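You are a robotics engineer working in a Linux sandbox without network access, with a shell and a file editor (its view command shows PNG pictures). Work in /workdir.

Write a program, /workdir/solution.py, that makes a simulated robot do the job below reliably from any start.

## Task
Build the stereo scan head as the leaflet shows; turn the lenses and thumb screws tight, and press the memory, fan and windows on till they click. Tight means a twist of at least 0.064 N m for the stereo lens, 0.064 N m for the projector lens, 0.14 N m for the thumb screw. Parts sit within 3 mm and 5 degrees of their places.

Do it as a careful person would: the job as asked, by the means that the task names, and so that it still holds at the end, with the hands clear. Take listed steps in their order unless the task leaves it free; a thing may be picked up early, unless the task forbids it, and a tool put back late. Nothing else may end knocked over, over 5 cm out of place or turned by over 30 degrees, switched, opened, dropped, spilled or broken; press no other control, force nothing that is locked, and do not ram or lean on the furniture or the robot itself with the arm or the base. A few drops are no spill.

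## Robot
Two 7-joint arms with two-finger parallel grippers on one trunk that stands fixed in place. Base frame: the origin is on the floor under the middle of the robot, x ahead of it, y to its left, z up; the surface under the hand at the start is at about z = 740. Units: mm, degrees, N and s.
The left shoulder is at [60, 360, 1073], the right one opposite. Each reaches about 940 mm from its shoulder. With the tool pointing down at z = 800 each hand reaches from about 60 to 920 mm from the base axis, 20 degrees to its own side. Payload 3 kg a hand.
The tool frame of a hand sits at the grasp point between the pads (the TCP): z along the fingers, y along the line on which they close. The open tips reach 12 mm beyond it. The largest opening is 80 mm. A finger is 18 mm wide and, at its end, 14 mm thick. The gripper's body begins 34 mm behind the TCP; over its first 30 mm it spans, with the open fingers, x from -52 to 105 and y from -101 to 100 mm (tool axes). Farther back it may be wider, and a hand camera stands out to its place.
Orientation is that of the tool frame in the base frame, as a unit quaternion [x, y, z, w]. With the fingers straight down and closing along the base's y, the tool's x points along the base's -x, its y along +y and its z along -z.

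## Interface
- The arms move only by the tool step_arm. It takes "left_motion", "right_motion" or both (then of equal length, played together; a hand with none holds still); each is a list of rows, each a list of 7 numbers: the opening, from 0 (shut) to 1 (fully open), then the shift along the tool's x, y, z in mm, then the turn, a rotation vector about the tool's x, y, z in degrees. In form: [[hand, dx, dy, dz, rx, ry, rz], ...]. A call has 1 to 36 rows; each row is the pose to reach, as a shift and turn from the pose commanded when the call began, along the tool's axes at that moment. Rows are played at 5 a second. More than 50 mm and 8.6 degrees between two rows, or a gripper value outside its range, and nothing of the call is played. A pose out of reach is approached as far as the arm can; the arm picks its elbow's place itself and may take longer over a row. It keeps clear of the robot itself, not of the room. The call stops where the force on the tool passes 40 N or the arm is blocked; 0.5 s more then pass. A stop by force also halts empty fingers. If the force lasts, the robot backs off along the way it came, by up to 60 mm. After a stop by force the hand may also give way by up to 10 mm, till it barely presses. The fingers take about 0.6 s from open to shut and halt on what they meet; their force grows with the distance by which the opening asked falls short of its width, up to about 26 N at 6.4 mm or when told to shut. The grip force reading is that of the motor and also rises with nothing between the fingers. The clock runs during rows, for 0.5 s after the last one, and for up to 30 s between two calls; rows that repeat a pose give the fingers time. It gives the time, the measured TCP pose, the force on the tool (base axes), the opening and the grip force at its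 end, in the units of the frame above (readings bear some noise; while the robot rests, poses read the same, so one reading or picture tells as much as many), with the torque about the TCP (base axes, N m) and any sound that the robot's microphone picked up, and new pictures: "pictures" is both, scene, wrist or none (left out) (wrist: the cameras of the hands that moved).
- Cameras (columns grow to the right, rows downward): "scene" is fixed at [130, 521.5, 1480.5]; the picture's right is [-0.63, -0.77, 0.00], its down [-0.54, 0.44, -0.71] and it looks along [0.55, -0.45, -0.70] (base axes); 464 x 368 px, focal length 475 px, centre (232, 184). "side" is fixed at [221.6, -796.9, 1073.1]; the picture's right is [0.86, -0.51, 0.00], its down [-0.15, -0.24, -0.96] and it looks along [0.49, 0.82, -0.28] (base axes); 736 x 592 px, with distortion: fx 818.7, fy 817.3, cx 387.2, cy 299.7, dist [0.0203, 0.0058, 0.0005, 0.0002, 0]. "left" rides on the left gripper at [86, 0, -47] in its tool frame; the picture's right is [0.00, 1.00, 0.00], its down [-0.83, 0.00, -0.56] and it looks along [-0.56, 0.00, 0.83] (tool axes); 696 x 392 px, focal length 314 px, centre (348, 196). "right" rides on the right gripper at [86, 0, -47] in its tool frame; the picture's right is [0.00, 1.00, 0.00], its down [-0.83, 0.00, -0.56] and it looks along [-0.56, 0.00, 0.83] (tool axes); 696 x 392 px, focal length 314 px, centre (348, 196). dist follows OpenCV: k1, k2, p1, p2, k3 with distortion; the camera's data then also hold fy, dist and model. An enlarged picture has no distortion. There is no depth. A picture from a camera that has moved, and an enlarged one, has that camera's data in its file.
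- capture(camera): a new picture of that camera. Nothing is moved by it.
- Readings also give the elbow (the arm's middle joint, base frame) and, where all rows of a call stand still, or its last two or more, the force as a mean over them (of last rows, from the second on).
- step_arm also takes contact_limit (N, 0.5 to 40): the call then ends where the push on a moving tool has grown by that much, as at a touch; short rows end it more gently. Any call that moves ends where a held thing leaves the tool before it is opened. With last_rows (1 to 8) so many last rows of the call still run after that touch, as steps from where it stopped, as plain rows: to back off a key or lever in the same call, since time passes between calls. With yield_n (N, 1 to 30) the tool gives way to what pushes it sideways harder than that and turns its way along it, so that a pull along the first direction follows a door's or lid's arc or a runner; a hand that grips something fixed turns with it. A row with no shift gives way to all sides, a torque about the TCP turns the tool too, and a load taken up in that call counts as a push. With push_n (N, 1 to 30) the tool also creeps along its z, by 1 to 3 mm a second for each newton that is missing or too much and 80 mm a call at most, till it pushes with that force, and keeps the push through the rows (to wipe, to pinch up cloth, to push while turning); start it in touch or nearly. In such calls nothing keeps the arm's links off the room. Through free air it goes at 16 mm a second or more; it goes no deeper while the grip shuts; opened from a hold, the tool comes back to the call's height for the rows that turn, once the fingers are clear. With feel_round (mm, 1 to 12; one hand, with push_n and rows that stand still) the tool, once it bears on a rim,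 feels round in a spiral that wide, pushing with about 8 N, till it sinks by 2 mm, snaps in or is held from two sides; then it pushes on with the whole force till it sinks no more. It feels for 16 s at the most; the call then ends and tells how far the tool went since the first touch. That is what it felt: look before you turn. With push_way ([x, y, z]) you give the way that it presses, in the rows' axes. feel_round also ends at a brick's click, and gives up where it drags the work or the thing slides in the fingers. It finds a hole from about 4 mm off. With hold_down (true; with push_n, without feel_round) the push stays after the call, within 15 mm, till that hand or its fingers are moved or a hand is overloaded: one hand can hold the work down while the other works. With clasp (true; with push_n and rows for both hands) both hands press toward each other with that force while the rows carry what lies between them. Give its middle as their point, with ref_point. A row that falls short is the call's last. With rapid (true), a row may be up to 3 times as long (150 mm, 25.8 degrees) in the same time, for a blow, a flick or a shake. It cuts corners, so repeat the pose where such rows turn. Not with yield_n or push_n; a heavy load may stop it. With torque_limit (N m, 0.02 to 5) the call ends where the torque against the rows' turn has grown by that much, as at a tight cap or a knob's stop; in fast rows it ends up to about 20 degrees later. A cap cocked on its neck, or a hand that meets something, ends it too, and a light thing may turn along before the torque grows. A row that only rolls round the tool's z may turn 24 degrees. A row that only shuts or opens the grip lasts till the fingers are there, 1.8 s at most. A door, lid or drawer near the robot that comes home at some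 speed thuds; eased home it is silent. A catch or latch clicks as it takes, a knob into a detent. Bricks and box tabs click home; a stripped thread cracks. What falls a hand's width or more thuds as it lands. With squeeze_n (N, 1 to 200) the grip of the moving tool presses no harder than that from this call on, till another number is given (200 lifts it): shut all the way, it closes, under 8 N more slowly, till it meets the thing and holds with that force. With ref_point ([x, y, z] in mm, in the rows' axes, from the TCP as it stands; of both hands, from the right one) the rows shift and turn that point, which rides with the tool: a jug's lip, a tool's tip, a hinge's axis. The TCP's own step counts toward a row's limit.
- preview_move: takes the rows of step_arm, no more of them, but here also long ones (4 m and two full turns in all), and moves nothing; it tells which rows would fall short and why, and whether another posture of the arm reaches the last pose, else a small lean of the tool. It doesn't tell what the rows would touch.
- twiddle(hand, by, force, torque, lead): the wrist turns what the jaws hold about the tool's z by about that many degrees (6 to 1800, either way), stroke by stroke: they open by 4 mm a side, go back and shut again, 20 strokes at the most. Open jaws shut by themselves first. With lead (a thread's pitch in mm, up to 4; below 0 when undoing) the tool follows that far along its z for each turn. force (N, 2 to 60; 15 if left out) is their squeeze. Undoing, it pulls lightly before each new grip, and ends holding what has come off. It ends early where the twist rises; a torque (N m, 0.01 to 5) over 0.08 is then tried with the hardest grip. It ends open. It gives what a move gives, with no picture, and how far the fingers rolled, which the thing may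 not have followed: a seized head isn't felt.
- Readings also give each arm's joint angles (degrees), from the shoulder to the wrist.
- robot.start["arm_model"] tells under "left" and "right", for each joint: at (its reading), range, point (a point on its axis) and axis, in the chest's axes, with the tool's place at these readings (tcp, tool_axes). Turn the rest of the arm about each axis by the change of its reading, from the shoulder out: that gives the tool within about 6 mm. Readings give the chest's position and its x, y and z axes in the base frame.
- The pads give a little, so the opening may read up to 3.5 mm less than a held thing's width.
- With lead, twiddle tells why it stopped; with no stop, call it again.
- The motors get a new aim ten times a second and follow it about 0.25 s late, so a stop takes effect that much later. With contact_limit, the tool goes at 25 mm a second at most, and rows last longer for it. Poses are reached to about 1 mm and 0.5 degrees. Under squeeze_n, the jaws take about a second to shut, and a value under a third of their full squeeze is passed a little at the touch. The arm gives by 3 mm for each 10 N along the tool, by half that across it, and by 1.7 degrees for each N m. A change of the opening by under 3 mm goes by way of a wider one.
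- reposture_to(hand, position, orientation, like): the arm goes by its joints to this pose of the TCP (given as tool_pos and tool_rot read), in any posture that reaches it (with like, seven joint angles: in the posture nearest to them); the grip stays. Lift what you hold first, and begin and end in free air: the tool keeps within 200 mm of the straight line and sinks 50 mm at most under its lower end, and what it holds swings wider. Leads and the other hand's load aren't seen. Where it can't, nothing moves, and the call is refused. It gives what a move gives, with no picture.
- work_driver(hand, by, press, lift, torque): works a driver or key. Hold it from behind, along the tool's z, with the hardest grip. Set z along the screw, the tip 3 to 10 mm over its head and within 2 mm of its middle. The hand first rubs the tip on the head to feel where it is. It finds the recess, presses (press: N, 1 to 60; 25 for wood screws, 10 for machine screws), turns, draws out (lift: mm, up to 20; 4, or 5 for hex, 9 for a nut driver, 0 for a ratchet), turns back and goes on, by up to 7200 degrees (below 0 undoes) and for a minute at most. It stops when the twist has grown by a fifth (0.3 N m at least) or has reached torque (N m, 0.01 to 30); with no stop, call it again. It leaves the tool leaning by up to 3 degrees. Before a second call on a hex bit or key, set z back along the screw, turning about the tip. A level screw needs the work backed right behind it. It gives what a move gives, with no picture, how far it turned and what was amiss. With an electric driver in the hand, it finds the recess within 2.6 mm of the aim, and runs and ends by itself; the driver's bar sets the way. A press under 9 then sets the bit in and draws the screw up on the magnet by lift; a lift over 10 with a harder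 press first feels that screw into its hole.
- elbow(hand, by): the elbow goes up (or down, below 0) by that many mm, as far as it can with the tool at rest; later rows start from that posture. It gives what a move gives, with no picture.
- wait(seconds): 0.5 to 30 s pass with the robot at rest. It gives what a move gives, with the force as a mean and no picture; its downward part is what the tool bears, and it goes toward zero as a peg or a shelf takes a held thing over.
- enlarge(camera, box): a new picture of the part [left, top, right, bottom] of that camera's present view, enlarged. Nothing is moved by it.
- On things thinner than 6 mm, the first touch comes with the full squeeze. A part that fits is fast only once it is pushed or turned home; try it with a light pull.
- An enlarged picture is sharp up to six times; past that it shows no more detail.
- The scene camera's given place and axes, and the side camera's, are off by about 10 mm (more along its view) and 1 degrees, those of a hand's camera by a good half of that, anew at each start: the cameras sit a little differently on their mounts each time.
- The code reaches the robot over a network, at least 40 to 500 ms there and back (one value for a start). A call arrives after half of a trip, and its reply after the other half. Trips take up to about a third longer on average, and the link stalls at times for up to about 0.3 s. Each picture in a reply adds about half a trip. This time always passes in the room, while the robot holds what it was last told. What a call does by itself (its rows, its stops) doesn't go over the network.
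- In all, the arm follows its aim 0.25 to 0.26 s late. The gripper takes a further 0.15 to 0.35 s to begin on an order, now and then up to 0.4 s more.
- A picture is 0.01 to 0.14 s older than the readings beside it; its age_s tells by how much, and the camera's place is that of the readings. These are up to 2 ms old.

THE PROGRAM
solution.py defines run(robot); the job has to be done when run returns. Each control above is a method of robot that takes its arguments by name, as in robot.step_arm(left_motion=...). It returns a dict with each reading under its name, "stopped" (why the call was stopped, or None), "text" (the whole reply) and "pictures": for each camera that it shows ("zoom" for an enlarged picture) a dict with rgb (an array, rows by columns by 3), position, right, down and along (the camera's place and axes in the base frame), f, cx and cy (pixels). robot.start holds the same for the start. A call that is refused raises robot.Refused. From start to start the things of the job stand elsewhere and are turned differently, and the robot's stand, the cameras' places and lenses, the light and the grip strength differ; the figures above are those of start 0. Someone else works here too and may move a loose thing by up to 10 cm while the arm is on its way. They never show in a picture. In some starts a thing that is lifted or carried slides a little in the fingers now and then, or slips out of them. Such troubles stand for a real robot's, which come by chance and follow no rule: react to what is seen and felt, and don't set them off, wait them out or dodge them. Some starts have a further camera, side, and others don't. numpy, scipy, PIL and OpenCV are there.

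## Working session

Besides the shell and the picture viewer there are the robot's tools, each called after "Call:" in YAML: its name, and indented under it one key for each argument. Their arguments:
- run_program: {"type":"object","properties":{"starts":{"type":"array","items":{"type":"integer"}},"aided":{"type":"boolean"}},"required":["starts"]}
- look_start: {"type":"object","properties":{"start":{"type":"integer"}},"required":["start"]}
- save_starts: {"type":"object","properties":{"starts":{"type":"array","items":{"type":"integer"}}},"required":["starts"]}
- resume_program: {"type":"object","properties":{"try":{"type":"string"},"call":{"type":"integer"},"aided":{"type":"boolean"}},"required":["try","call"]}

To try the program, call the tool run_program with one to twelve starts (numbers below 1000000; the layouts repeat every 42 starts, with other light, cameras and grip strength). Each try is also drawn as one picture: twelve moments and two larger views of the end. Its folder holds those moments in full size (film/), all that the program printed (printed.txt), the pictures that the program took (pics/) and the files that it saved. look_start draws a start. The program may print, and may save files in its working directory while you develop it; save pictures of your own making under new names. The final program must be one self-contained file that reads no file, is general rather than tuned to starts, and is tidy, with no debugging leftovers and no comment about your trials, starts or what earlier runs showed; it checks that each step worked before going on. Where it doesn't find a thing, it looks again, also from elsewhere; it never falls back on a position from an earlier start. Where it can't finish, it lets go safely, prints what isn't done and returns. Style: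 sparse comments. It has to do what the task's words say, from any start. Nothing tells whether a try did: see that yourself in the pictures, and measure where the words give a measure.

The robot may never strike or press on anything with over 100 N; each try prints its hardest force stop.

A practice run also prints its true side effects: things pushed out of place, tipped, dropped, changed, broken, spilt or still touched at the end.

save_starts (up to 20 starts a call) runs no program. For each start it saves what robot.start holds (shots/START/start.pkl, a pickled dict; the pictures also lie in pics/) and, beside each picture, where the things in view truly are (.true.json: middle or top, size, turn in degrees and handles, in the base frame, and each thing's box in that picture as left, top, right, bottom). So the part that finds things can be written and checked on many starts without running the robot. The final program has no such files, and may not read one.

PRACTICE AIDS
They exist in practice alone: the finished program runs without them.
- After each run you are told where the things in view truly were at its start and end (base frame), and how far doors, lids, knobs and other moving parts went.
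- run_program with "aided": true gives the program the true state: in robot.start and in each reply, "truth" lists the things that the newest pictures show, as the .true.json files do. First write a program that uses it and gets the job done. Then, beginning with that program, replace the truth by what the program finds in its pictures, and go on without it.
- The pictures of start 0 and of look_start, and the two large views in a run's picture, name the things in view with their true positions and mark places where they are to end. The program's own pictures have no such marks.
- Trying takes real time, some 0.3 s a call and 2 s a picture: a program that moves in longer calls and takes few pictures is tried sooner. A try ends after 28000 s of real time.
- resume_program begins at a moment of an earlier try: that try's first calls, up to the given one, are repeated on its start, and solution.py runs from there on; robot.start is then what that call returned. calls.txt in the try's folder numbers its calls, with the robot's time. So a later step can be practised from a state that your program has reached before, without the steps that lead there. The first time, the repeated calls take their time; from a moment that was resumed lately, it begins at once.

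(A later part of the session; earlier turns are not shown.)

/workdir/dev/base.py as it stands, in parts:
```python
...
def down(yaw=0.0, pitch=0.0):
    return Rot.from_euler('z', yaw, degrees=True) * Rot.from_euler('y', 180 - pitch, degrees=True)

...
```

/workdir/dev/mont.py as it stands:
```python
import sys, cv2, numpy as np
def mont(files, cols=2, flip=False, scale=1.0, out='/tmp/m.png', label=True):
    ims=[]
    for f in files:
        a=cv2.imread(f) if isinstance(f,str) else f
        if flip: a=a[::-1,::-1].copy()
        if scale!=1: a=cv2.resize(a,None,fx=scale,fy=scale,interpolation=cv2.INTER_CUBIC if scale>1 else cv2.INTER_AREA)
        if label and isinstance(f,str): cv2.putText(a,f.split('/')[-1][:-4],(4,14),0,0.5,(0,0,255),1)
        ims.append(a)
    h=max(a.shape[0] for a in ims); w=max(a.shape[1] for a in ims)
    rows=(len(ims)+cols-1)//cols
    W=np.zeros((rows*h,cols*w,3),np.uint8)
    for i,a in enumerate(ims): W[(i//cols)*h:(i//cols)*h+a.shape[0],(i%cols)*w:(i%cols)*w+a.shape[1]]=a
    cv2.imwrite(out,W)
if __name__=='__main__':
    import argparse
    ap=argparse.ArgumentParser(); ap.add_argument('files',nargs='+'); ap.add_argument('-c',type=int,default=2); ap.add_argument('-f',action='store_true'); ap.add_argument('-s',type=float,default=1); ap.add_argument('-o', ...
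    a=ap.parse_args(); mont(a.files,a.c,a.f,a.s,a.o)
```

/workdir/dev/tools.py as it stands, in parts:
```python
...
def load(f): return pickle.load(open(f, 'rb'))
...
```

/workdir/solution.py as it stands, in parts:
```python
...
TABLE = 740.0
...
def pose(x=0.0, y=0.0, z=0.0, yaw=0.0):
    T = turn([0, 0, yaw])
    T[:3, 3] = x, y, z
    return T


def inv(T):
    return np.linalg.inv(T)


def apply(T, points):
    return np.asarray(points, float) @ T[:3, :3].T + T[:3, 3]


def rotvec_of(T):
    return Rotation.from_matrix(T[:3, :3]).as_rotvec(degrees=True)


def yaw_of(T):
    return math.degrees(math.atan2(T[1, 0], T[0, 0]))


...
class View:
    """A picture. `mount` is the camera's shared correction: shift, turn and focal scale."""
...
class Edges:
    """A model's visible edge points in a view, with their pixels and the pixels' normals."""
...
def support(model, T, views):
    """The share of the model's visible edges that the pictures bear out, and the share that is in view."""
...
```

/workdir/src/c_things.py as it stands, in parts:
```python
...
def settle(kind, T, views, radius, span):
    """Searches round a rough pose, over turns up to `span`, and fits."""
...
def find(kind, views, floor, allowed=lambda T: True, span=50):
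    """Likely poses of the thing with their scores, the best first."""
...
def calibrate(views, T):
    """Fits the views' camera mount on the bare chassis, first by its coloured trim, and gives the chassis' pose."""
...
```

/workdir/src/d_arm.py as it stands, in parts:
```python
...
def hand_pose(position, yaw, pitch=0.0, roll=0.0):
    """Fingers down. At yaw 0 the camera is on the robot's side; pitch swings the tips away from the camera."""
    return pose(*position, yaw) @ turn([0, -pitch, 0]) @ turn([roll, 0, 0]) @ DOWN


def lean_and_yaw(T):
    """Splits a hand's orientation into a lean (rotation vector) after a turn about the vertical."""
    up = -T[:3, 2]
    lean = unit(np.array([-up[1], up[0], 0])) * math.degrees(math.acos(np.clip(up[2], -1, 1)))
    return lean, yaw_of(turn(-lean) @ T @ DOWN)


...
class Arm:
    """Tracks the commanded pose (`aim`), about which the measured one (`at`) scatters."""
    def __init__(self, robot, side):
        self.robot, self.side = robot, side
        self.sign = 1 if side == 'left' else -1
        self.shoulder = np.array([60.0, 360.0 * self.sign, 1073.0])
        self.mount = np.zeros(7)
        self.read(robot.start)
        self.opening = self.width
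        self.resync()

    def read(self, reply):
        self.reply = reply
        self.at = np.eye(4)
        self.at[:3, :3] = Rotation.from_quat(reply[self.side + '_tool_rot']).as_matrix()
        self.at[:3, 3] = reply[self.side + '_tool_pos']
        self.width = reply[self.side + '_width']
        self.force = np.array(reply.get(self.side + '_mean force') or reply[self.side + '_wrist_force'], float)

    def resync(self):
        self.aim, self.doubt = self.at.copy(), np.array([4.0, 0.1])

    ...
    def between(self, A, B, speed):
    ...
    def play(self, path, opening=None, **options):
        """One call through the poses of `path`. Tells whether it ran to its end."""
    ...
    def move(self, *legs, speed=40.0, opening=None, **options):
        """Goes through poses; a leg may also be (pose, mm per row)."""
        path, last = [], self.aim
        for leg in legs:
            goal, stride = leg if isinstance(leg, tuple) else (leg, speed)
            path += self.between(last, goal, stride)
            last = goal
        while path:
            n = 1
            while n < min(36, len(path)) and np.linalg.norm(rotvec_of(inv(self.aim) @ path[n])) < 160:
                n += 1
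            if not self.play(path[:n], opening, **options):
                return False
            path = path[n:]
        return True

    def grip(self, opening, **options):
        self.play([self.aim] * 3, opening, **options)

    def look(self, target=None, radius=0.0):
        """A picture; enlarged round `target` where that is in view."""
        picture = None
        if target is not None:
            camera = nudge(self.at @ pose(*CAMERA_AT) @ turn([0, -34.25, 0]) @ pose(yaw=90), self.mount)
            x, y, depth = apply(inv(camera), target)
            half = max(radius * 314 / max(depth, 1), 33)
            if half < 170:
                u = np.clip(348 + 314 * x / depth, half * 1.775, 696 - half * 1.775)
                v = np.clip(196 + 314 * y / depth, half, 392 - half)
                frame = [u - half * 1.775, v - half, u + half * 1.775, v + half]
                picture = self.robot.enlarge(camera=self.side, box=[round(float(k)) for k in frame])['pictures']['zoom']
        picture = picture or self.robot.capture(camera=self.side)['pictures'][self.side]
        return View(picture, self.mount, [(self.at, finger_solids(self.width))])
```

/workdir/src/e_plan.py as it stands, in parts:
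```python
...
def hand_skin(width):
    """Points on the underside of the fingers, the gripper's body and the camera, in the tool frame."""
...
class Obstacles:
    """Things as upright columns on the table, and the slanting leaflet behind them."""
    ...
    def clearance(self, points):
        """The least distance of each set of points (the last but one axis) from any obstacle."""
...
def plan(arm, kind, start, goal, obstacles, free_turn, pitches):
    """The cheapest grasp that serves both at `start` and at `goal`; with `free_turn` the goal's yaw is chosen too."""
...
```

```bash
cd /workdir && cat > src/f_job.py <<'EOF'
# ---------------------------------------------------------------- the job

class Trouble(Exception):
    pass


class Thing:
    def __init__(self, kind, T):
        self.kind, self.T = kind, T


Step = collections.namedtuple('Step', 'name kind base u seat entry push twist')

# Each part goes on its base at u along it. It enters at the level `entry` and sits at the level `seat`.
STEPS = [Step(*s) for s in (
    ('board', BOARD, 'chassis', -62, 25, 32, 5, 0),
    ('heat sink', SINK, 'board', -13, 3.1, 11, 5, 0),
    ('memory', MEMORY, 'board', 22, 1.6, 9.3, 20, 0),
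    ('fan', FAN, 'heat sink', 0, 15, 20, 20, 0),
    ('projector', PROJECTOR, 'chassis', 18, 16, 23, 5, 0),
    ('left camera', CAMERA, 'chassis', -125, 16, 23, 5, 0),
    ('right camera', CAMERA, 'chassis', 125, 16, 23, 5, 0),
    ('slide', SLIDE, 'projector', 0, 24, 30, 5, 0),
    ('projector lens', BEAM_LENS, 'projector', 0, 24, 39, 5, 0.064),
    ('left lens', LENS, 'left camera', 0, 28, 32, 5, 0.064),
    ('right lens', LENS, 'right camera', 0, 28, 32, 5, 0.064),
    ('cartridge', CARTRIDGE, 'chassis', 89, 16, 26, 5, 0),
    ('texture camera', TEXTURE, 'chassis', 58, 16, 23, 5, 0),
    ('cover', COVER, 'chassis', 0, 16, 84, 8, 0),
    ('left screw', SCREW, 'cover', -170, 57, 73, 5, 0.14),
    ('right screw', SCREW, 'cover', 170, 57, 73, 5, 0.14),
    ('left red window', RED, 'cover', -125, 68, 73, 20, 0),
    ('white window', WHITE, 'cover', 18, 68, 73, 20, 0),
    ('green window', GREEN, 'cover', 58, 68, 73, 20, 0),
    ('right red window', RED, 'cover', 125, 68, 73, 20, 0))]

PITCHES = sorted(range(-35, 36, 5), key=abs)
IN_HAND = np.array([3, 3, 3, 0.1, 0.1, 0.1])


def raised(T, height):
    return pose(z=height) @ T


def distance(A, B):
    return math.hypot(*(A[:2, 3] - B[:2, 3]))


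class Job:
    def __init__(self, robot):
        self.robot = robot
        self.arms = [Arm(robot, 'left'), Arm(robot, 'right')]
        self.things, self.named, self.done = [], {}, []
        self.back = 930.0

    def obstacles(self, *left_out):
        return Obstacles([t for t in self.things if t not in left_out], self.back)

    def park(self, arm):
        home = hand_pose((480, 430 * arm.sign, 1030), 0)
        if np.linalg.norm(arm.aim[:3, 3] - home[:3, 3]) > 20:
            arm.move(raised(arm.aim, max(0, 900 - arm.aim[2, 3])), home, speed=48)

    def survey(self):
        views = {}
        for arm in self.arms:
            self.park(arm)
        for arm in self.arms:
            s = arm.sign
            views[arm] = []
            for x, y, z, yaw, pitch in ((540, 270, 1000, 0, 0), (690, 350, 970, -90, 0), (690, 110, 915, -90, -10), (620, 70, 915, 0, 15),
                                        (690, 110, 915, 75, 0), (680, 150, 930, 75, -28), (740, 200, 940, 0, 0)):
                arm.move(hand_pose((x, y * s, z), yaw * s, pitch))
                views[arm].append(arm.look())
            self.park(arm)
            chassis = calibrate(views[arm], find(CHASSIS, views[arm][:1], TABLE)[0][1])
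            arm.floor = chassis[2, 3]
        self.named['chassis'] = Thing(CHASSIS, chassis)
        self.things.append(self.named['chassis'])
        left, right = self.arms
        for arm, kind, count in ((right, COVER, 1), (left, FULL_RACK, 1), (left, BOARD, 1), (left, SINK, 1), (left, FAN, 1), (left, RED, 2),
                                 (left, GREEN, 1), (left, WHITE, 1), (right, PROJECTOR, 1), (right, CAMERA, 2), (right, TEXTURE, 1),
                                 (right, CARTRIDGE, 1), (right, SLIDE, 1), (right, LENS, 2), (right, BEAM_LENS, 1)):
            def vacant(T):
                centre = T[:3, 3] + [0, 0, 2]
                return 470 < centre[0] < 930 and (kind is COVER or centre[1] * arm.sign > 0) and not any(
                    inside(t, centre) for t in self.things)
            seen = views[arm] if kind is COVER else [views[arm][i] for i in (0, 1, 6)]
            for score, T in find(kind, seen, arm.floor, vacant)[:count]:
                if kind is FULL_RACK:
                    self.things += [Thing(RACK, T), Thing(MEMORY, T @ pose(z=18)), Thing(SCREW, T @ pose(-36, 0, 5)), Thing(SCREW, T @ pose(-76, 0, 5))]
                else:
                    self.things.append(Thing(kind, T))

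    def travel(self, arm, goal, held=None, opening=None):
        """Up, across and down, just high enough to clear everything."""
        points = hand_skin(max(arm.width, opening or 0))
        if held:
            points = np.r_[points, apply(inv(arm.at) @ held.T, held.kind.skin)]
        obstacles = self.obstacles(held)
        level = max(arm.aim[2, 3], goal[2, 3])
        for level in np.arange(level, level + 200, 10):
            start, end = (raised(T, level - T[2, 3]) for T in (arm.aim, goal))
            if obstacles.clearance(np.array([apply(T, points) for T in arm.between(start, end, 10)])).min() > 14:
                break
        G = inv(arm.at) @ held.T if held else None
        whole = arm.move((start, 25), (end, 40), (goal, 20), opening=opening)
        if held:
            held.T = arm.at @ G
        if not whole:
            raise Trouble('the way was blocked')

    def look(self, arm, target, radius, *subjects):
        view = arm.look(target, radius)
        near = [t for t in self.things if t not in subjects and np.linalg.norm(t.T[:2, 3] - target[:2]) < t.kind.radius + 90]
        view.blockers += [(t.T, t.kind.solids) for t in near]
        return view

    def refit(self, thing, view, radius=4, span=6):
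        T, score = settle(thing.kind, thing.T, [view], radius, span)
        if score < 0.3:
            raise Trouble(f'the {thing.kind.name} is not where it was')
        thing.T = T

    def choose(self, thing, goal, free_turn):
        obstacles = self.obstacles(thing)
        return min((plan(arm, thing.kind, thing.T, goal, obstacles, free_turn, PITCHES) for arm in self.arms), key=lambda p: p.cost)

    def pick(self, thing, way):
        arm, kind = way.arm, thing.kind
        for other in self.arms:
            if other is not arm:
                self.park(other)
        self.travel(arm, raised(thing.T @ way.grasp, 45), opening=min(80, way.width + 2 * way.margin))
        self.refit(thing, self.look(arm, apply(thing.T, [0, 0, kind.height / 2]), kind.radius + 18, thing))
        goal = thing.T @ way.grasp
        if not arm.move((raised(goal, 22), 10), (goal, 5), contact_limit=8):
            raise Trouble(f'the fingers met something at the {kind.name}')
        arm.grip(0)
        if not way.width - 4.5 < arm.width < way.width + 2.5:
            raise Trouble(f'the {kind.name} is not gripped')
        across = (inv(arm.at) @ thing.T @ [kind.grip[0], 0, kind.grip[2], 1])[1]
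        thing.T = pose(*(-across * arm.at[:3, 1] * [1, 1, 0])) @ thing.T
        view = self.look(arm, apply(thing.T, [0, 0, kind.height / 2]), kind.radius + 8, thing)
        thing.T = fit(kind.model, thing.T, [view], reaches=(1.5, 1, 0.7, 0.5))
        G = inv(arm.at) @ thing.T
        arm.move((raised(arm.aim, 25), 6))
        thing.T = arm.at @ G

    def insert(self, thing, step, way):
        arm, kind, base = way.arm, thing.kind, self.named[step.base]
        G = inv(arm.at) @ thing.T
        spin = yaw_of(inv(base.T) @ way.goal)
        place = lambda z: base.T @ pose(step.u, 0, z, spin)
        self.travel(arm, place(step.entry + 25) @ inv(G), thing)
        view = self.look(arm, apply(place(step.entry), [0, 0, 12]), kind.radius + 35, base, thing)
        held = fit(kind.model, thing.T, [view], IN_HAND)
        note('in hand', (inv(thing.T) @ held)[:3, 3], rotvec_of(inv(thing.T) @ held))
        view.blockers.append((thing.T, kind.solids))
        self.refit(base, view, 2, 1)
        arm.move((place(step.entry + 2) @ inv(G), 8))
        note('above', (inv(place(0)) @ arm.at @ G)[:3, 3])
        arm.move((place(step.seat - 3) @ inv(G), 1), contact_limit=4)
        note('touch', (inv(place(0)) @ arm.at @ G)[:3, 3], arm.force)
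        arm.press(step.push)
        note('pressed', (inv(place(0)) @ arm.at @ G)[:3, 3], arm.force)
        thing.T = arm.at @ G
        if step.twist:
            arm.read(self.robot.twiddle(hand=arm.side, by=720, force=15, torque=1.6 * step.twist, lead=1))
            arm.resync()
            arm.opening = arm.width
        else:
            arm.grip(way.width + 6)
        arm.move((raised(arm.aim, 20), 8), (raised(arm.aim, 45), 15))
        view = self.look(arm, apply(thing.T, [0, 0, kind.height / 2]), kind.radius + 18, thing)
        thing.T = fit(kind.model, thing.T, [view])
        note('left', (inv(place(0)) @ thing.T)[:3, 3], rotvec_of(inv(place(0)) @ thing.T))

    def fit_part(self, step):
        goal = self.named[step.base].T @ pose(step.u, 0, step.seat)
        loose = [t for t in self.things if t.kind is step.kind and t not in self.named.values()]
        thing = min(loose, key=lambda t: distance(t.T, goal))
        way = self.choose(thing, goal, not step.kind.period)
        note(step.name, way.arm.side, way.cost, way.grasp[:3, 3], lean_and_yaw(way.grasp), way.margin)
        self.pick(thing, way)
        self.insert(thing, step, way)
        self.named[step.name] = thing


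def inside(thing, point):
    x, y, _ = apply(inv(thing.T), point)
    return any(abs(x - s[1]) < s[3] + 3 and abs(y - s[2]) < s[4] + 3 for s in thing.kind.solids)
EOF
python3 - <<'EOF'
p='/workdir/src/d_arm.py'
s=open(p).read()
s=s.replace('''    def look(self, target=None''','''    def press(self, force, rows=8, **options):
        """Pushes straight down."""
        way = [float(x) for x in -self.aim[2, :3]]
        return self.play([self.aim] * rows, push_n=force, push_way=way, **options)

    def look(self, target=None''')
s=s.replace('''        for leg in legs:
            goal, stride = leg if isinstance(leg, tuple) else (leg, speed)
            path += self.between(last, goal, stride)
''','''        for leg in legs:
            goal, stride = leg if isinstance(leg, tuple) else (leg, speed)
            if not np.allclose(goal, last, atol=1e-6):
                path += self.between(last, goal, stride)
''')
s=s.replace("        self.mount = np.zeros(7)\n","        self.mount, self.floor = np.zeros(7), TABLE\n")
open(p,'w').write(s)
EOF
cat > dev/x_run.py <<'EOF'
import pickle, base64, time, traceback, zlib
np.set_printoptions(precision=2, suppress=True, linewidth=200)
LOG = open('log.txt', 'w')
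def note(*a):
    print(*['%.2f' % x if isinstance(x, float) else x for x in a], file=LOG, flush=True)
class Spy:
    def __init__(self, robot, n=0):
        self._r, self.start, self.n = robot, robot.start, n
        self.Refused = robot.Refused
    def __getattr__(self, name):
        f = getattr(self._r, name)
        def call(**k):
            r = f(**k); self.n += 1
            side = k.get('hand') or k.get('camera') or ('left' if 'left_motion' in k else 'right')
            opts = {a: b for a, b in k.items() if 'motion' not in a and a not in ('hand', 'camera', 'push_way', 'box')}
            rows = k.get(side + '_motion')
            words = [l for l in r['text'].split('\n') if l and not any(l.startswith(p) for p in ('clock', 'left_', 'right_', 'chest', 'truth'))] if name not in ('enlarge', 'capture') else []
            if side + '_tool_pos' in r and name not in ('enlarge', 'capture'):
                note('   #%d %s %s %s %s t=%.0f p=%s F=%s w=%.1f %s' % (self.n, name, side[0], len(rows) if rows else '', opts or '', r['clock'], np.array(r[side + '_tool_pos']),
                     np.array(r.get(side + '_mean force') or r[side + '_wrist_force']), r[side + '_width'], ' | '.join(words)[:420]))
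            return r
        return call
_init = View.__init__
VIEWS = []
def _keep(self, picture, mount, blockers=()):
    _init(self, picture, mount, blockers); self.picture = picture; self.no = SPY.n; VIEWS.append(self)
View.__init__ = _keep
_fit = fit
def fit(model, T, views, *a, **k):
    out = _fit(model, T, views, *a, **k)
    if len(views) == 1 and WATCH:
        v = views[0]
        name = [n for n, x in globals().items() if isinstance(x, Kind) and x.model is model]
        d = inv(T) @ out
        note('      fit #%d' % v.no, name, 'moved', d[:3, 3], rotvec_of(d), 'support %.2f %.2f' % support(model, out, views))
        if not hasattr(v, 'drawn'): v.drawn = v.picture['rgb'][:, :, ::-1].copy()
        for p in Edges(model, out, v).uv:
            cv2.circle(v.drawn, tuple(int(x) for x in np.round(p * 16)), 14, (255, 0, 255), -1, cv2.LINE_AA, 4)
        cv2.imwrite('v%03d.jpg' % v.no, v.drawn)
        v.fits = getattr(v, 'fits', []) + [(name, T, out)]
        pickle.dump((v.picture, v.mount, v.blockers, v.fits), open('v%03d.pkl' % v.no, 'wb'))
    return out
WATCH = False
KINDS = {n: x for n, x in list(globals().items()) if isinstance(x, Kind)}
def save(job, label):
    name = lambda k: [n for n, x in KINDS.items() if x is k][0]
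    S = dict(n=SPY.n, things=[(name(t.kind), {k: v for k, v in vars(t).items() if k != 'kind'}) for t in job.things], named={k: job.things.index(t) for k, t in job.named.items()},
             arms=[{k: v for k, v in vars(a).items() if k not in ('robot', 'reply')} for a in job.arms], other={k: v for k, v in vars(job).items() if k not in ('robot', 'arms', 'things', 'named')})
    pickle.dump(S, open('ck_%03d.pkl' % SPY.n, 'wb'))
    note('== checkpoint', label, 'call', SPY.n)
def restore(job, S):
    for n, d in S['things']:
        t = Thing(KINDS[n], d['T']); vars(t).update(d); job.things.append(t)
    job.named = {k: job.things[i] for k, i in S['named'].items()}
    for a, d in zip(job.arms, S['arms']): vars(a).update(d)
    vars(job).update(S['other']); SPY.n = S['n']
def run(robot):
    global SPY, WATCH
    SPY = Spy(robot)
    job = Job(SPY)
    try:
        if STATE: restore(job, pickle.loads(zlib.decompress(base64.b64decode(STATE))))
        else:
            job.survey()
            for t in job.things: note(t.kind.name, t.T[:3, 3], yaw_of(t.T))
            save(job, 'survey')
        WATCH = True
        if 'experiment' in globals(): return experiment(job)
        for step in STEPS[:LAST]:
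            if step.name not in job.named:
                job.fit_part(step); save(job, step.name)
    except Exception:
        note(traceback.format_exc()); print(traceback.format_exc()[-300:])
EOF
cat > dev/build.py <<'EOF'
import glob, sys, base64, zlib
src = ''.join(open(f).read() for f in sorted(glob.glob('/workdir/src/*.py')))
state, last, extras = None, 99, []
for a in sys.argv[1:]:
    if a.endswith('.pkl'): state = base64.b64encode(zlib.compress(open(a, 'rb').read())).decode()
    elif a.isdigit(): last = int(a)
    else: extras.append(a)
if extras: src += '\nSTATE = %r\nLAST = %d\n' % (state, last)
for extra in extras:
    src += '\n\n' + open(extra).read()
open('/workdir/solution.py', 'w').write(src.rstrip() + '\n')
compile(src, 's', 'exec')
EOF
python3 dev/build.py dev/x_run.py 4
```

```text
(no output)
```

Call:
run_program:
  starts: [0]

```text
start 0: the program ran to its end; ended at 160 s after 64 calls; force stops 0; side effects: none; picture: runs/009_start0/film.png
truly, at the start (base frame, mm): scanner chassis middle [696.0, 22.0, 782.0], turned -97.0 degrees; processor board middle [798.0, 235.0, 746.0], turned -90.0 degrees; copper heat sink middle [526.0, 221.0, 750.0], turned -88.0 degrees; camera module middle [567.0, -158.0, 756.0], turned -91.0 degrees; camera module middle [574.0, -298.0, 756.0], turned -72.0 degrees; pattern projector middle [528.0, -381.0, 755.0], turned -105.0 degrees; stripe slide middle [627.0, -261.0, 748.0], turned -71.0 degrees; texture camera middle [815.0, -314.0, 768.0], turned -99.0 degrees; drying cartridge middle [636.0, -391.0, 755.0], turned -91.0 degrees; scanner cover middle [858.0, -14.0, 776.0], turned -99.0 degrees; cooling fan middle [674.0, 274.0, 746.0], turned -79.0 degrees; memory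 module middle [874.0, 284.0, 770.0], turned -98.0 degrees; stereo lens middle [685.0, -259.0, 757.0], turned -107.0 degrees; stereo lens middle [666.0, -332.0, 757.0], turned -110.0 degrees; projector lens middle [781.0, -251.0, 757.0], turned -111.0 degrees; thumb screw middle [884.0, 359.0, 758.0], turned -98.0 degrees
truly, at the end (base frame, mm): scanner chassis middle [696.0, 22.0, 782.0], turned -97.0 degrees; processor board middle [704.0, 83.0, 771.0], turned -97.0 degrees; copper heat sink middle [705.0, 96.0, 779.0], turned -97.0 degrees; camera module middle [567.0, -158.0, 756.0], turned -91.0 degrees; camera module middle [574.0, -298.0, 756.0], turned -72.0 degrees; pattern projector middle [528.0, -381.0, 755.0], turned -105.0 degrees; stripe slide middle [627.0, -261.0, 748.0], turned -71.0 degrees; texture camera middle [815.0, -314.0, 768.0], turned -99.0 degrees; drying cartridge middle [636.0, -391.0, 755.0], turned -91.0 degrees; scanner cover middle [858.0, -14.0, 776.0], turned -99.0 degrees; cooling fan middle [674.0, 274.0, 746.0], turned -79.0 degrees; memory module middle [874.0, 284.0, 770.0], turned -98.0 degrees; stereo lens middle [685.0, -259.0, 757.0], turned -107.0 degrees; stereo lens middle [666.0, -332.0, 757.0], turned -110.0 degrees; projector lens middle [781.0, -251.0, 757.0], turned -111.0 degrees; thumb screw middle [884.0, 359.0, 758.0], turned -98.0 degrees
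/ 2]), kind.radius + 18, thing))
    ~~~~~~~~~~^^^^^^^^^^^^^^^^^^^^^^^^^^^^^^^^^^^^^^^^^^^^^^^^^^^^^^^^^^^^^^^^^^^^^^^^^^^^^^^^^^^^^^^^^
  File "solution.py", line 880, in refit
    raise Trouble(f'the {thing.kind.name} is not where it was')
<run_path>.Trouble: the memory module is not where it was
```

```bash
cd /workdir/runs/009_start0 && grep -v "^   #[0-9] \|^   #[12][0-9] " log.txt | cut -c1-420 | head -90; python3 ../../dev/mont.py -c 3 -s 0.8 v*.jpg
```

```text
   #30 step_arm r 13  t=56 p=[ 740.6 -199.2  939.2] F=[ 0.2  0.  -0.9] w=79.8 right joints allow a turn about the tool's z of: [120.0, -240.0]
   #32 step_arm r 8  t=59 p=[ 481.8 -427.2 1031.9] F=[ 0.6  0.4 -0.1] w=79.8 right joints allow a turn about the tool's z of: [130.0, -240.0]
chassis [696.2   22.2  739.94] -97.36
cover [858.69 -13.43 739.94] -98.62
rack [873.69 284.3  741.63] -97.96
memory module [873.69 284.3  759.63] -97.96
thumb screw [878.67 319.96 746.63] -97.96
thumb screw [884.21 359.57 746.63] -97.96
processor board [798.26 235.83 741.63] -89.90
heat sink [525.97 221.38 741.63] -88.49
fan [674.07 274.21 741.63] -79.32
red window [549.1  311.42 741.63] -90.00
red window [555.9  384.27 741.63] -90.00
green window [634.09 362.8  741.63] -90.00
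white window [777.48 402.38 741.63] -90.00
pattern projector [ 528.2  -381.97  739.94] -105.05
camera module [ 573.94 -298.05  739.94] -72.22
camera module [ 567.11 -158.74  739.94] -88.93
texture camera [ 816.16 -314.26  739.94] -98.85
drying cartridge [ 635.35 -390.3   739.94] -90.00
stripe slide [ 626.01 -260.52  739.94] -90.00
stereo lens [ 684.98 -258.76  739.94] -90.00
stereo lens [ 666.64 -332.26  739.94] -90.00
projector lens [ 781.17 -250.67  739.94] -90.00
== checkpoint survey call 32
board left 4.94 [-13.  -0.  15.] (array([0., 0., 0.]), 180.0) 7
   #33 step_arm l 24  t=95 p=[798.2 249.1 802.7] F=[0.2 0.9 0.1] w=47.8 left joints allow a turn about the tool's z of: [330.0, -30.0]
      fit #34 ['BOARD'] moved [-0.19 -0.55  0.  ] [0.   0.   0.04] support 0.93 1.00
   #35 step_arm l 8 {'contact_limit': 8} t=98 p=[798.3 250.  756.2] F=[ 0.1 -0.2  0. ] w=47.8 left joints allow a turn about the tool's z of: [330.0, -30.0]
   #36 step_arm l 3  t=100 p=[798.3 250.  756.3] F=[ 0.    0.19 -0.06] w=33.0 left joints allow a turn about the tool's z of: [330.0, -30.0]
      fit #37 ['BOARD'] moved [-0.72 -0.02  0.  ] [-0.    0.   -0.01] support 0.92 0.80
   #38 step_arm l 5  t=102 p=[798.4 249.  781.9] F=[ 0.3 -0.3  0.4] w=33.0 left joints allow a turn about the tool's z of: [330.0, -30.0]
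   #39 step_arm l 12  t=105 p=[705.7  95.8 810.6] F=[ 0.1 -0.4 -0.7] w=33.0 left joints allow a turn about the tool's z of: [340.0, -40.0]
      fit #40 ['BOARD'] moved [ 0.08  0.01 -0.57] [-0.07 -0.18  0.01] support 0.93 0.80
in hand [ 0.08  0.01 -0.57] [-0.07 -0.18  0.01]
      fit #40 ['CHASSIS'] moved [-0.09  0.06  0.  ] [-0.    0.   -0.12] support 0.75 0.15
   #41 step_arm l 3  t=107 p=[706.6  97.8 788.5] F=[-0.4  0.1 -1.2] w=33.0 left joints allow a turn about the tool's z of: [340.0, -40.0]
above [ 0.08  0.45 33.92]
   #42 step_arm l 12 {'contact_limit': 4} t=109 p=[706.9  97.2 787.5] F=[-0.1 -0.7 -0.7] w=33.0 left joints allow a turn about the tool's z of: [340.0, -40.0] | stopped in row 4 (left hand): the force on the tool changed by as much as was asked; the commanded pose now lies on the row's line, as far along as the tool got
touch [ 0.64  0.83 32.92] [-0.1 -0.7 -0.7]
   #43 step_arm l 8 {'push_n': 5} t=111 p=[706.8  97.3 787.3] F=[-2.07  1.03  4.37] w=33.0 left joints allow a turn about the tool's z of: [340.0, -40.0]
pressed [ 0.53  0.69 32.7 ] [-2.07  1.03  4.37]
   #44 step_arm l 3  t=114 p=[706.7  97.4 787.3] F=[0.05 0.06 0.17] w=39.7 left joints allow a turn about the tool's z of: [340.0, -40.0]
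   #45 step_arm l 5  t=116 p=[705.9  96.4 829.3] F=[-0.4 -0.4 -0.1] w=39.7 left joints allow a turn about the tool's z of: [340.0, -40.0]
      fit #46 ['BOARD'] moved [ 0.81 -1.26  0.  ] [-0.    0.    0.03] support 0.55 1.00
left [ 1.34 -0.57 32.7 ] [ 0.09 -0.08  0.1 ]
== checkpoint board call 46
heat sink right 3.50 [ 0.  -0.  25.5] (array([0., 0., 0.]), 180.0) 7
   #47 step_arm l 13  t=120 p=[ 479.6  429.2 1033.7] F=[-0.2 -0.4 -1.2] w=39.7 left joints allow a turn about the tool's z of: [240.0, -130.0]
   #48 step_arm r 28  t=127 p=[527.  223.4 816.9] F=[ 0.  -0.7  0. ] w=42.1 right joints allow a turn about the tool's z of: [170.0, -190.0]
      fit #49 ['SINK'] moved [ 0.19  0.13 -0.  ] [ 0.   -0.    0.14] support 0.63 1.00
   #50 step_arm r 8 {'contact_limit': 8} t=130 p=[526.2 219.7 767.2] F=[-0.1 -0.9 -0.2] w=42.1 right joints allow a turn about the tool's z of: [170.0, -190.0]
   #51 step_arm r 3  t=132 p=[526.2 219.7 767.4] F=[-0.13  0.2  -0.26] w=27.3 right joints allow a turn about the tool's z of: [170.0, -190.0]
      fit #52 ['SINK'] moved [-0.13 -0.08  0.  ] [ 0.  -0.   0.3] support 0.63 0.72
   #53 step_arm r 5  t=134 p=[525.6 219.6 793. ] F=[-0.2  0.  -0.8] w=27.3 right joints allow a turn about the tool's z of: [170.0, -190.0]
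   #54 step_arm r 8  t=137 p=[706.5  98.4 832.6] F=[-0.5  0.3 -0.6] w=27.3 right joints allow a turn about the tool's z of: [170.0, -170.0]
      fit #55 ['SINK'] moved [-1.46 -0.22 -2.26] [ 0.09 -2.12 -0.16] support 0.96 0.70
in hand [-1.46 -0.22 -2.26] [ 0.09 -2.12 -0.16]
      fit #55 ['BOARD'] moved [ 1.55 -0.68 -0.  ] [ 0.    0.   -0.19] support 0.60 0.81
   #56 step_arm r 3  t=139 p=[705.5  93.9 811.2] F=[-0.2  0.9 -0.1] w=27.3 right joints allow a turn about the tool's z of: [170.0, -170.0]
above [-0.78  1.05 12.79]
   #57 step_arm r 13 {'contact_limit': 4} t=142 p=[704.9  94.6 798.4] F=[ 1.   3.  -1.3] w=27.3 right joints allow a turn about the tool's z of: [170.0, -170.0]
touch [-1.48  0.33 -0.  ] [ 1.   3.  -1.3]
   #58 step_arm r 8 {'push_n': 5} t=145 p=[705.   94.7 795.9] F=[0.59 2.48 3.1 ] w=27.3 right joints allow a turn about the tool's z of: [170.0, -170.0]
pressed [-1.56  0.38 -2.5 ] [0.59 2.48 3.1 ]
   #59 step_arm r 3  t=147 p=[705.   94.8 796. ] F=[0.08 0.19 0.11] w=34.1 right joints allow a turn about the tool's z of: [170.0, -170.0]
   #60 step_arm r 5  t=149 p=[705.6  94.7 838.3] F=[-0.5  0.4  0. ] w=34.1 right joints allow a turn about the tool's z of: [170.0, -170.0]
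      fit #61 ['SINK'] moved [ 0.1  -0.37 -0.  ] [-0.   -0.   -0.16] support 0.73 0.68
left [-1.46  0.01 -2.5 ] [-0.03  0.32  0.18]
== checkpoint heat sink call 61
memory left 6.23 [-0.   -1.48 27.38] (array([10., -0.,  0.]), 89.99999999999999) 7
   #62 step_arm r 15  t=154 p=[ 474.7 -427.4 1031.4] F=[-0.3  0.2 -0.6] w=34.1 right joints allow a turn about the tool's z of: [130.0, -240.0]
   #63 step_arm l 21  t=159 p=[874.8 286.8 833.8] F=[-0.2 -0.7 -0.2] w=17.1 left joints allow a turn about the tool's z of: [220.0, -140.0]
Traceback (most recent call last):
  File "solution.py", line 1026, in run
    job.fit_part(step); save(job, step.name)
    ~~~~~~~~~~~~^^^^^^
  File "solution.py", line 943, in fit_part
    self.pick(thing, way)
    ~~~~~~~~~^^^^^^^^^^^^
  File "solution.py", line 893, in pick
    self.refit(thing, self.look(arm, apply(thing.T, [0, 0, kind.height / 2]), kind.radius + 18, thing))
    ~~~~~~~~~~^^^^^^^^^^^^^^^^^^^^^^^^^^^^^^^^^^^^^^^^^^^^^^^^^^^^^^^^^^^^^^^^^^^^^^^^^^^^^^^^^^^^^^^^^
  File "solution.py", line 880, in refit
    raise Trouble(f'the {thing.kind.name} is not where it was')
<run_path>.Trouble: the memory module is not where it was
```

View /tmp/m.png

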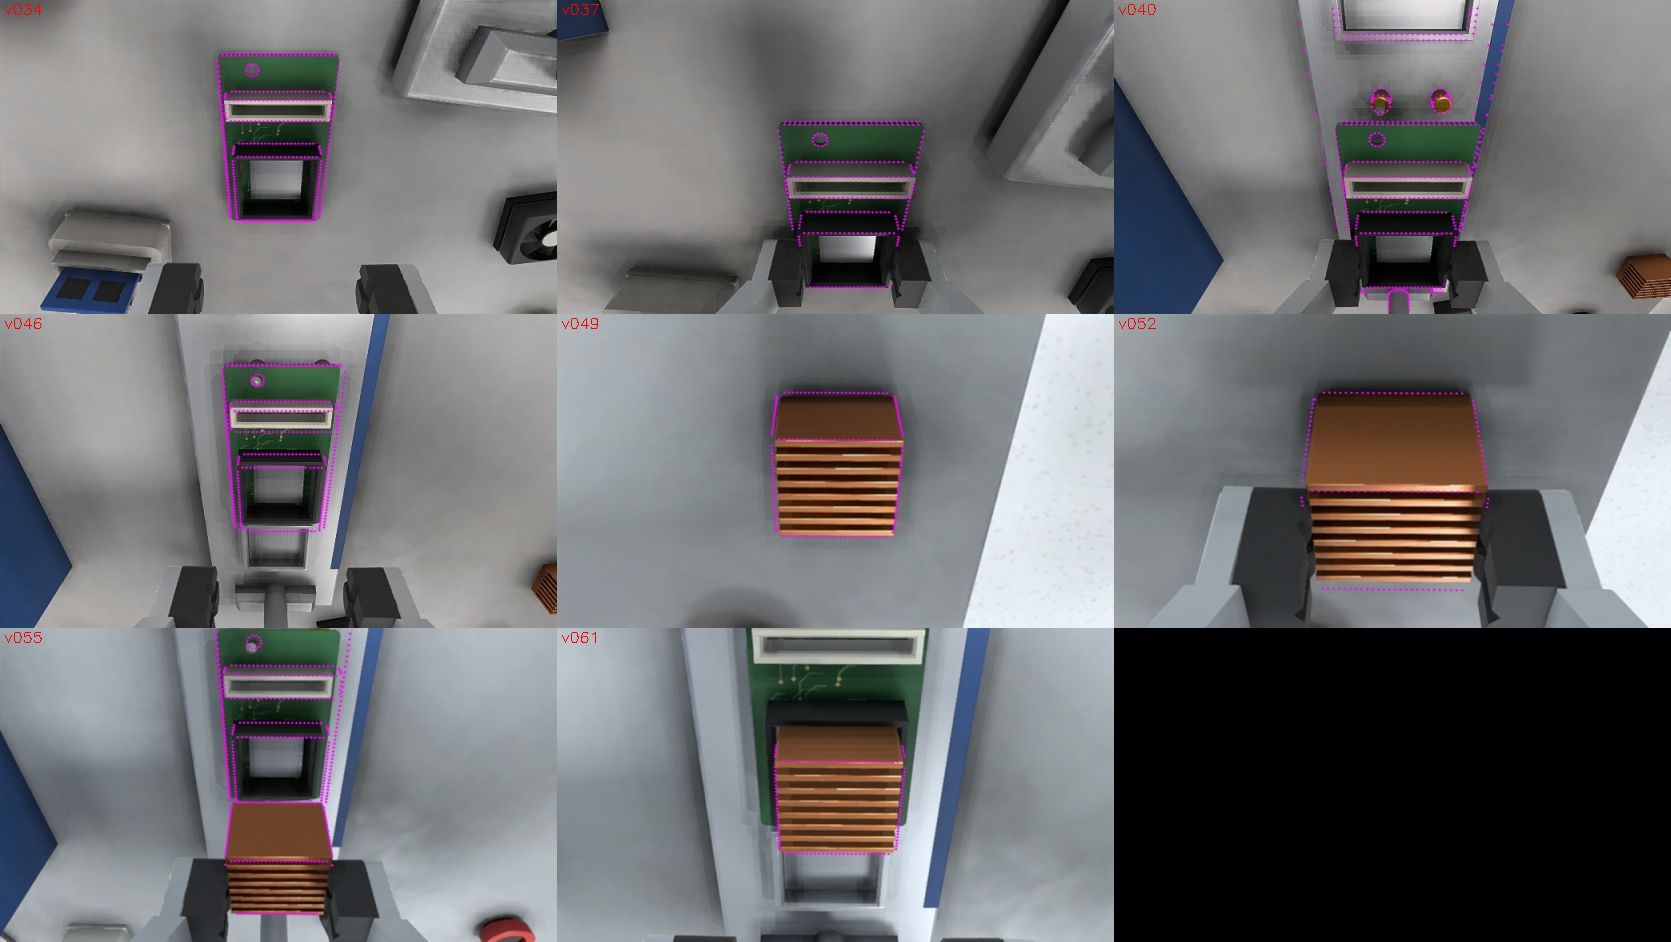

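```bash
cd /workdir && cat > dev/e_touch.py <<'EOF'
def experiment(job):
    for arm in job.arms:
        s=arm.sign
        for p,yaw in (((560,30),0),((560,30),-90*s),((500,450*s if s>0 else -240),0),((730,450*s),0)):
            job.travel(arm, hand_pose((*p,775),yaw), opening=0)
            arm.move((hand_pose((*p,757),yaw),5))
            arm.move((hand_pose((*p,748),yaw),0.5),contact_limit=2)
            arm.press(4)
            note('TOUCH',arm.side,p,yaw,arm.at[:3,3],arm.force, rotvec_of(inv(hand_pose((*p,748),yaw))@arm.at))
            arm.move((raised(arm.aim,40),10))
            if p==(560,30):
                v=arm.look(); note('CAM',(inv(arm.at)@v.given)[:3,3], rotvec_of(inv(arm.at)@v.given), arm.mount)
        job.park(arm)
EOF
python3 dev/build.py dev/x_run.py dev/e_touch.py runs/009_start0/ck_032.pkl; sed -n 30,34p runs/009_start0/calls.txt | cut -c1-150
```

```text
30 56.1 s step_arm
31 56.4 s capture
32 59.1 s step_arm
33 94.7 s step_arm
34 94.9 s enlarge
```

Call:
resume_program:
  try: "009_start0"
  call: 32

```text
start 0: the program ran to its end; ended at 166 s after 46 calls; force stops 0; side effects: none; picture: runs/010_start0/film.png
truly, at the start (base frame, mm): scanner chassis middle [696.0, 22.0, 782.0], turned -97.0 degrees; processor board middle [798.0, 235.0, 746.0], turned -90.0 degrees; copper heat sink middle [526.0, 221.0, 750.0], turned -88.0 degrees; camera module middle [567.0, -158.0, 756.0], turned -91.0 degrees; camera module middle [574.0, -298.0, 756.0], turned -72.0 degrees; pattern projector middle [528.0, -381.0, 755.0], turned -105.0 degrees; stripe slide middle [627.0, -261.0, 748.0], turned -71.0 degrees; texture camera middle [815.0, -314.0, 768.0], turned -99.0 degrees; drying cartridge middle [636.0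, -391.0, 755.0], turned -91.0 degrees; scanner cover middle [858.0, -14.0, 776.0], turned -99.0 degrees; cooling fan middle [674.0, 274.0, 746.0], turned -79.0 degrees; memory module middle [874.0, 284.0, 770.0], turned -98.0 degrees; stereo lens middle [685.0, -259.0, 757.0], turned -107.0 degrees; stereo lens middle [666.0, -332.0, 757.0], turned -110.0 degrees; projector lens middle [781.0, -251.0, 757.0], turned -111.0 degrees; thumb screw middle [884.0, 359.0, 758.0], turned -98.0 degrees
truly, at the end (base frame, mm): scanner chassis middle [696.0, 22.0, 782.0], turned -97.0 degrees; processor board middle [798.0, 235.0, 746.0], turned -90.0 degrees; copper heat sink middle [526.0, 221.0, 750.0], turned -88.0 degrees; camera module middle [567.0, -158.0, 756.0], turned -91.0 degrees; camera module middle [574.0, -298.0, 756.0], turned -72.0 degrees; pattern projector middle [528.0, -381.0, 755.0], turned -105.0 degrees; stripe slide middle [627.0, -261.0, 748.0], turned -71.0 degrees; texture camera middle [815.0, -314.0, 768.0], turned -99.0 degrees; drying cartridge middle [636.0, -391.0, 755.0], turned -91.0 degrees; scanner cover middle [858.0, -14.0, 776.0], turned -99.0 degrees; cooling fan middle [674.0, 274.0, 746.0], turned -79.0 degrees; memory module middle [874.0, 284.0, 770.0], turned -98.0 degrees; stereo lens middle [685.0, -259.0, 757.0], turned -107.0 degrees; stereo lens middle [666.0, -332.0, 757.0], turned -110.0 degrees; projector lens middle [781.0, -251.0, 757.0], turned -111.0 degrees; thumb screw middle [884.0, 359.0, 758.0], turned -98.0 degrees
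```

```bash
cd /workdir/runs/010_start0 && grep  "TOUCH\|CAM\|Trace\|Error" log.txt | cut -c1-220; cd /workdir; python3 - <<'EOF'
import sys; sys.path.insert(0,'dev')
from tools import *
for s in range(6):
    S=load(f'runs/008_start{s}/survey.pkl'); V,_=survey(s)
    for side in V:
        print(s,side[0],*[(inv(S[side,i][1])@V[side][i].given)[:3,3] for i in range(7)])
EOF
```

```text
TOUCH left (560, 30) 0 [560.1  28.9 752.3] [-1.7   1.02  4.24] [-0.11 -0.23  0.  ]
CAM [ 85.91   0.2  -48.62] [-26.78 -26.78  87.1 ] [-4.47  2.53 -1.55  0.   -0.01 -0.   -0.  ]
TOUCH left (560, 30) -90 [561.   29.7 752.2] [-1.22  0.81  3.56] [ 0.16  0.   -0.16]
CAM [ 85.93  -0.09 -48.52] [-26.85 -26.72  87.01] [-4.47  2.53 -1.55  0.   -0.01 -0.   -0.  ]
TOUCH left (500, 450) 0 [499.8 450.1 752.1] [-1.28  1.58  4.35] [-0.34 -0.11 -0.11]
TOUCH left (730, 450) 0 [729.9 450.1 752.1] [-1.72 -0.08  3.9 ] [-0.11  0.    0.  ]
TOUCH right (560, 30) 0 [559.9  29.6 752.3] [-0.83 -2.97  4.12] [ 0.23 -0.11 -0.  ]
CAM [ 85.8    0.01 -47.67] [-26.89 -26.79  87.07] [-2.46 -2.38  0.57  0.01 -0.01 -0.01 -0.  ]
TOUCH right (560, 30) 90 [560.7  30.9 752.6] [-0.79 -0.95  3.59] [-0.08 -0.08  0.16]
CAM [ 85.73  -0.08 -47.82] [-26.79 -26.76  87.06] [-2.46 -2.38  0.57  0.01 -0.01 -0.01 -0.  ]
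TOUCH right (500, -240) 0 [ 500.1 -240.8  752.3] [-1.74  0.03  3.99] [0.   0.   0.23]
TOUCH right (730, -450) 0 [ 730.1 -449.6  752.4] [-2.12  0.13  3.95] [0. 0. 0.]
0 l [ 86.1   0.1 -47.8] [ 86.11  -0.4  -48.47] [ 85.81  -0.25 -48.22] [ 85.89   0.29 -48.36] [ 85.5    0.73 -48.17] [ 85.8    0.1  -48.27] [ 86.     0.45 -48.2 ]
0 r [ 86.29  -0.57 -47.23] [ 85.73   0.54 -47.42] [ 85.64   0.49 -46.65] [ 85.64   0.06 -47.16] [ 85.62  -0.39 -47.67] [ 86.08   0.17 -47.37] [ 85.8   0.  -47.6]
1 l [ 85.59   0.84 -48.78] [ 85.93  -0.08 -49.12] [ 85.89   0.07 -48.02] [ 84.81  -0.16 -48.7 ] [ 85.73  -0.   -48.67] [ 86.51  -0.64 -48.88] [ 85.3   -0.55 -48.7 ]
1 r [ 85.89  -0.29 -47.33] [ 85.6    0.53 -47.8 ] [ 85.75  -0.16 -47.42] [ 85.99  -0.12 -47.24] [ 85.89  -0.17 -47.64] [ 86.41   0.11 -47.35] [ 85.61   0.3  -47.57]
2 l [ 85.19  -1.25 -47.1 ] [ 85.5   -0.33 -47.04] [ 85.01  -0.86 -48.  ] [ 84.73  -0.01 -47.05] [ 85.45   0.04 -46.76] [ 86.16   0.55 -46.83] [ 85.19   0.03 -47.36]
2 r [ 86.   -0.8 -47.4] [ 85.8   -0.03 -47.8 ] [ 85.57  -0.19 -47.28] [ 85.92  -0.13 -47.65] [ 85.81   0.6  -47.6 ] [ 85.69   0.27 -47.75] [ 85.6    0.   -47.83]
3 l [ 85.69  -0.06 -48.59] [ 85.6   -0.02 -48.5 ] [ 85.21   0.24 -48.56] [ 85.24  -0.52 -48.83] [ 85.68  -0.24 -48.66] [ 86.72  -0.82 -48.29] [ 85.19  -0.75 -48.36]
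3 r [ 85.3   0.2 -47.5] [ 85.9   -0.38 -47.44] [ 85.56  -0.21 -47.79] [ 85.65  -0.09 -47.69] [ 86.22   0.32 -47.87] [ 86.16   0.51 -47.41] [ 85.89   0.08 -47.46]
4 l [ 86.4   -0.03 -48.76] [ 85.8   -0.98 -49.  ] [ 85.55  -1.17 -48.9 ] [ 86.05   0.25 -48.92] [ 86.     0.55 -48.71] [ 86.69   0.52 -48.27] [ 86.2  -0.  -49.3]
4 r [ 86.6   -0.8  -47.93] [ 86.27   0.2  -47.58] [ 85.18   0.02 -47.52] [ 85.95  -0.75 -47.55] [ 85.52  -0.25 -46.94] [ 84.77   0.19 -47.95] [ 85.21  -0.03 -47.34]
5 l [ 86.2    0.2  -47.63] [ 85.38  -0.58 -48.52] [ 85.6   -0.17 -48.6 ] [ 86.26  -0.15 -49.09] [ 86.11   0.34 -48.66] [ 86.85   0.34 -47.98] [ 86.2   -0.45 -48.67]
5 r [ 85.9  -0.2 -47.6] [ 86.27  -0.15 -47.58] [ 86.41  -0.21 -47.34] [ 85.88  -0.45 -47.43] [ 85.6   -0.43 -47.74] [ 85.92  -0.02 -47.41] [ 85.98   0.44 -47.41]
```

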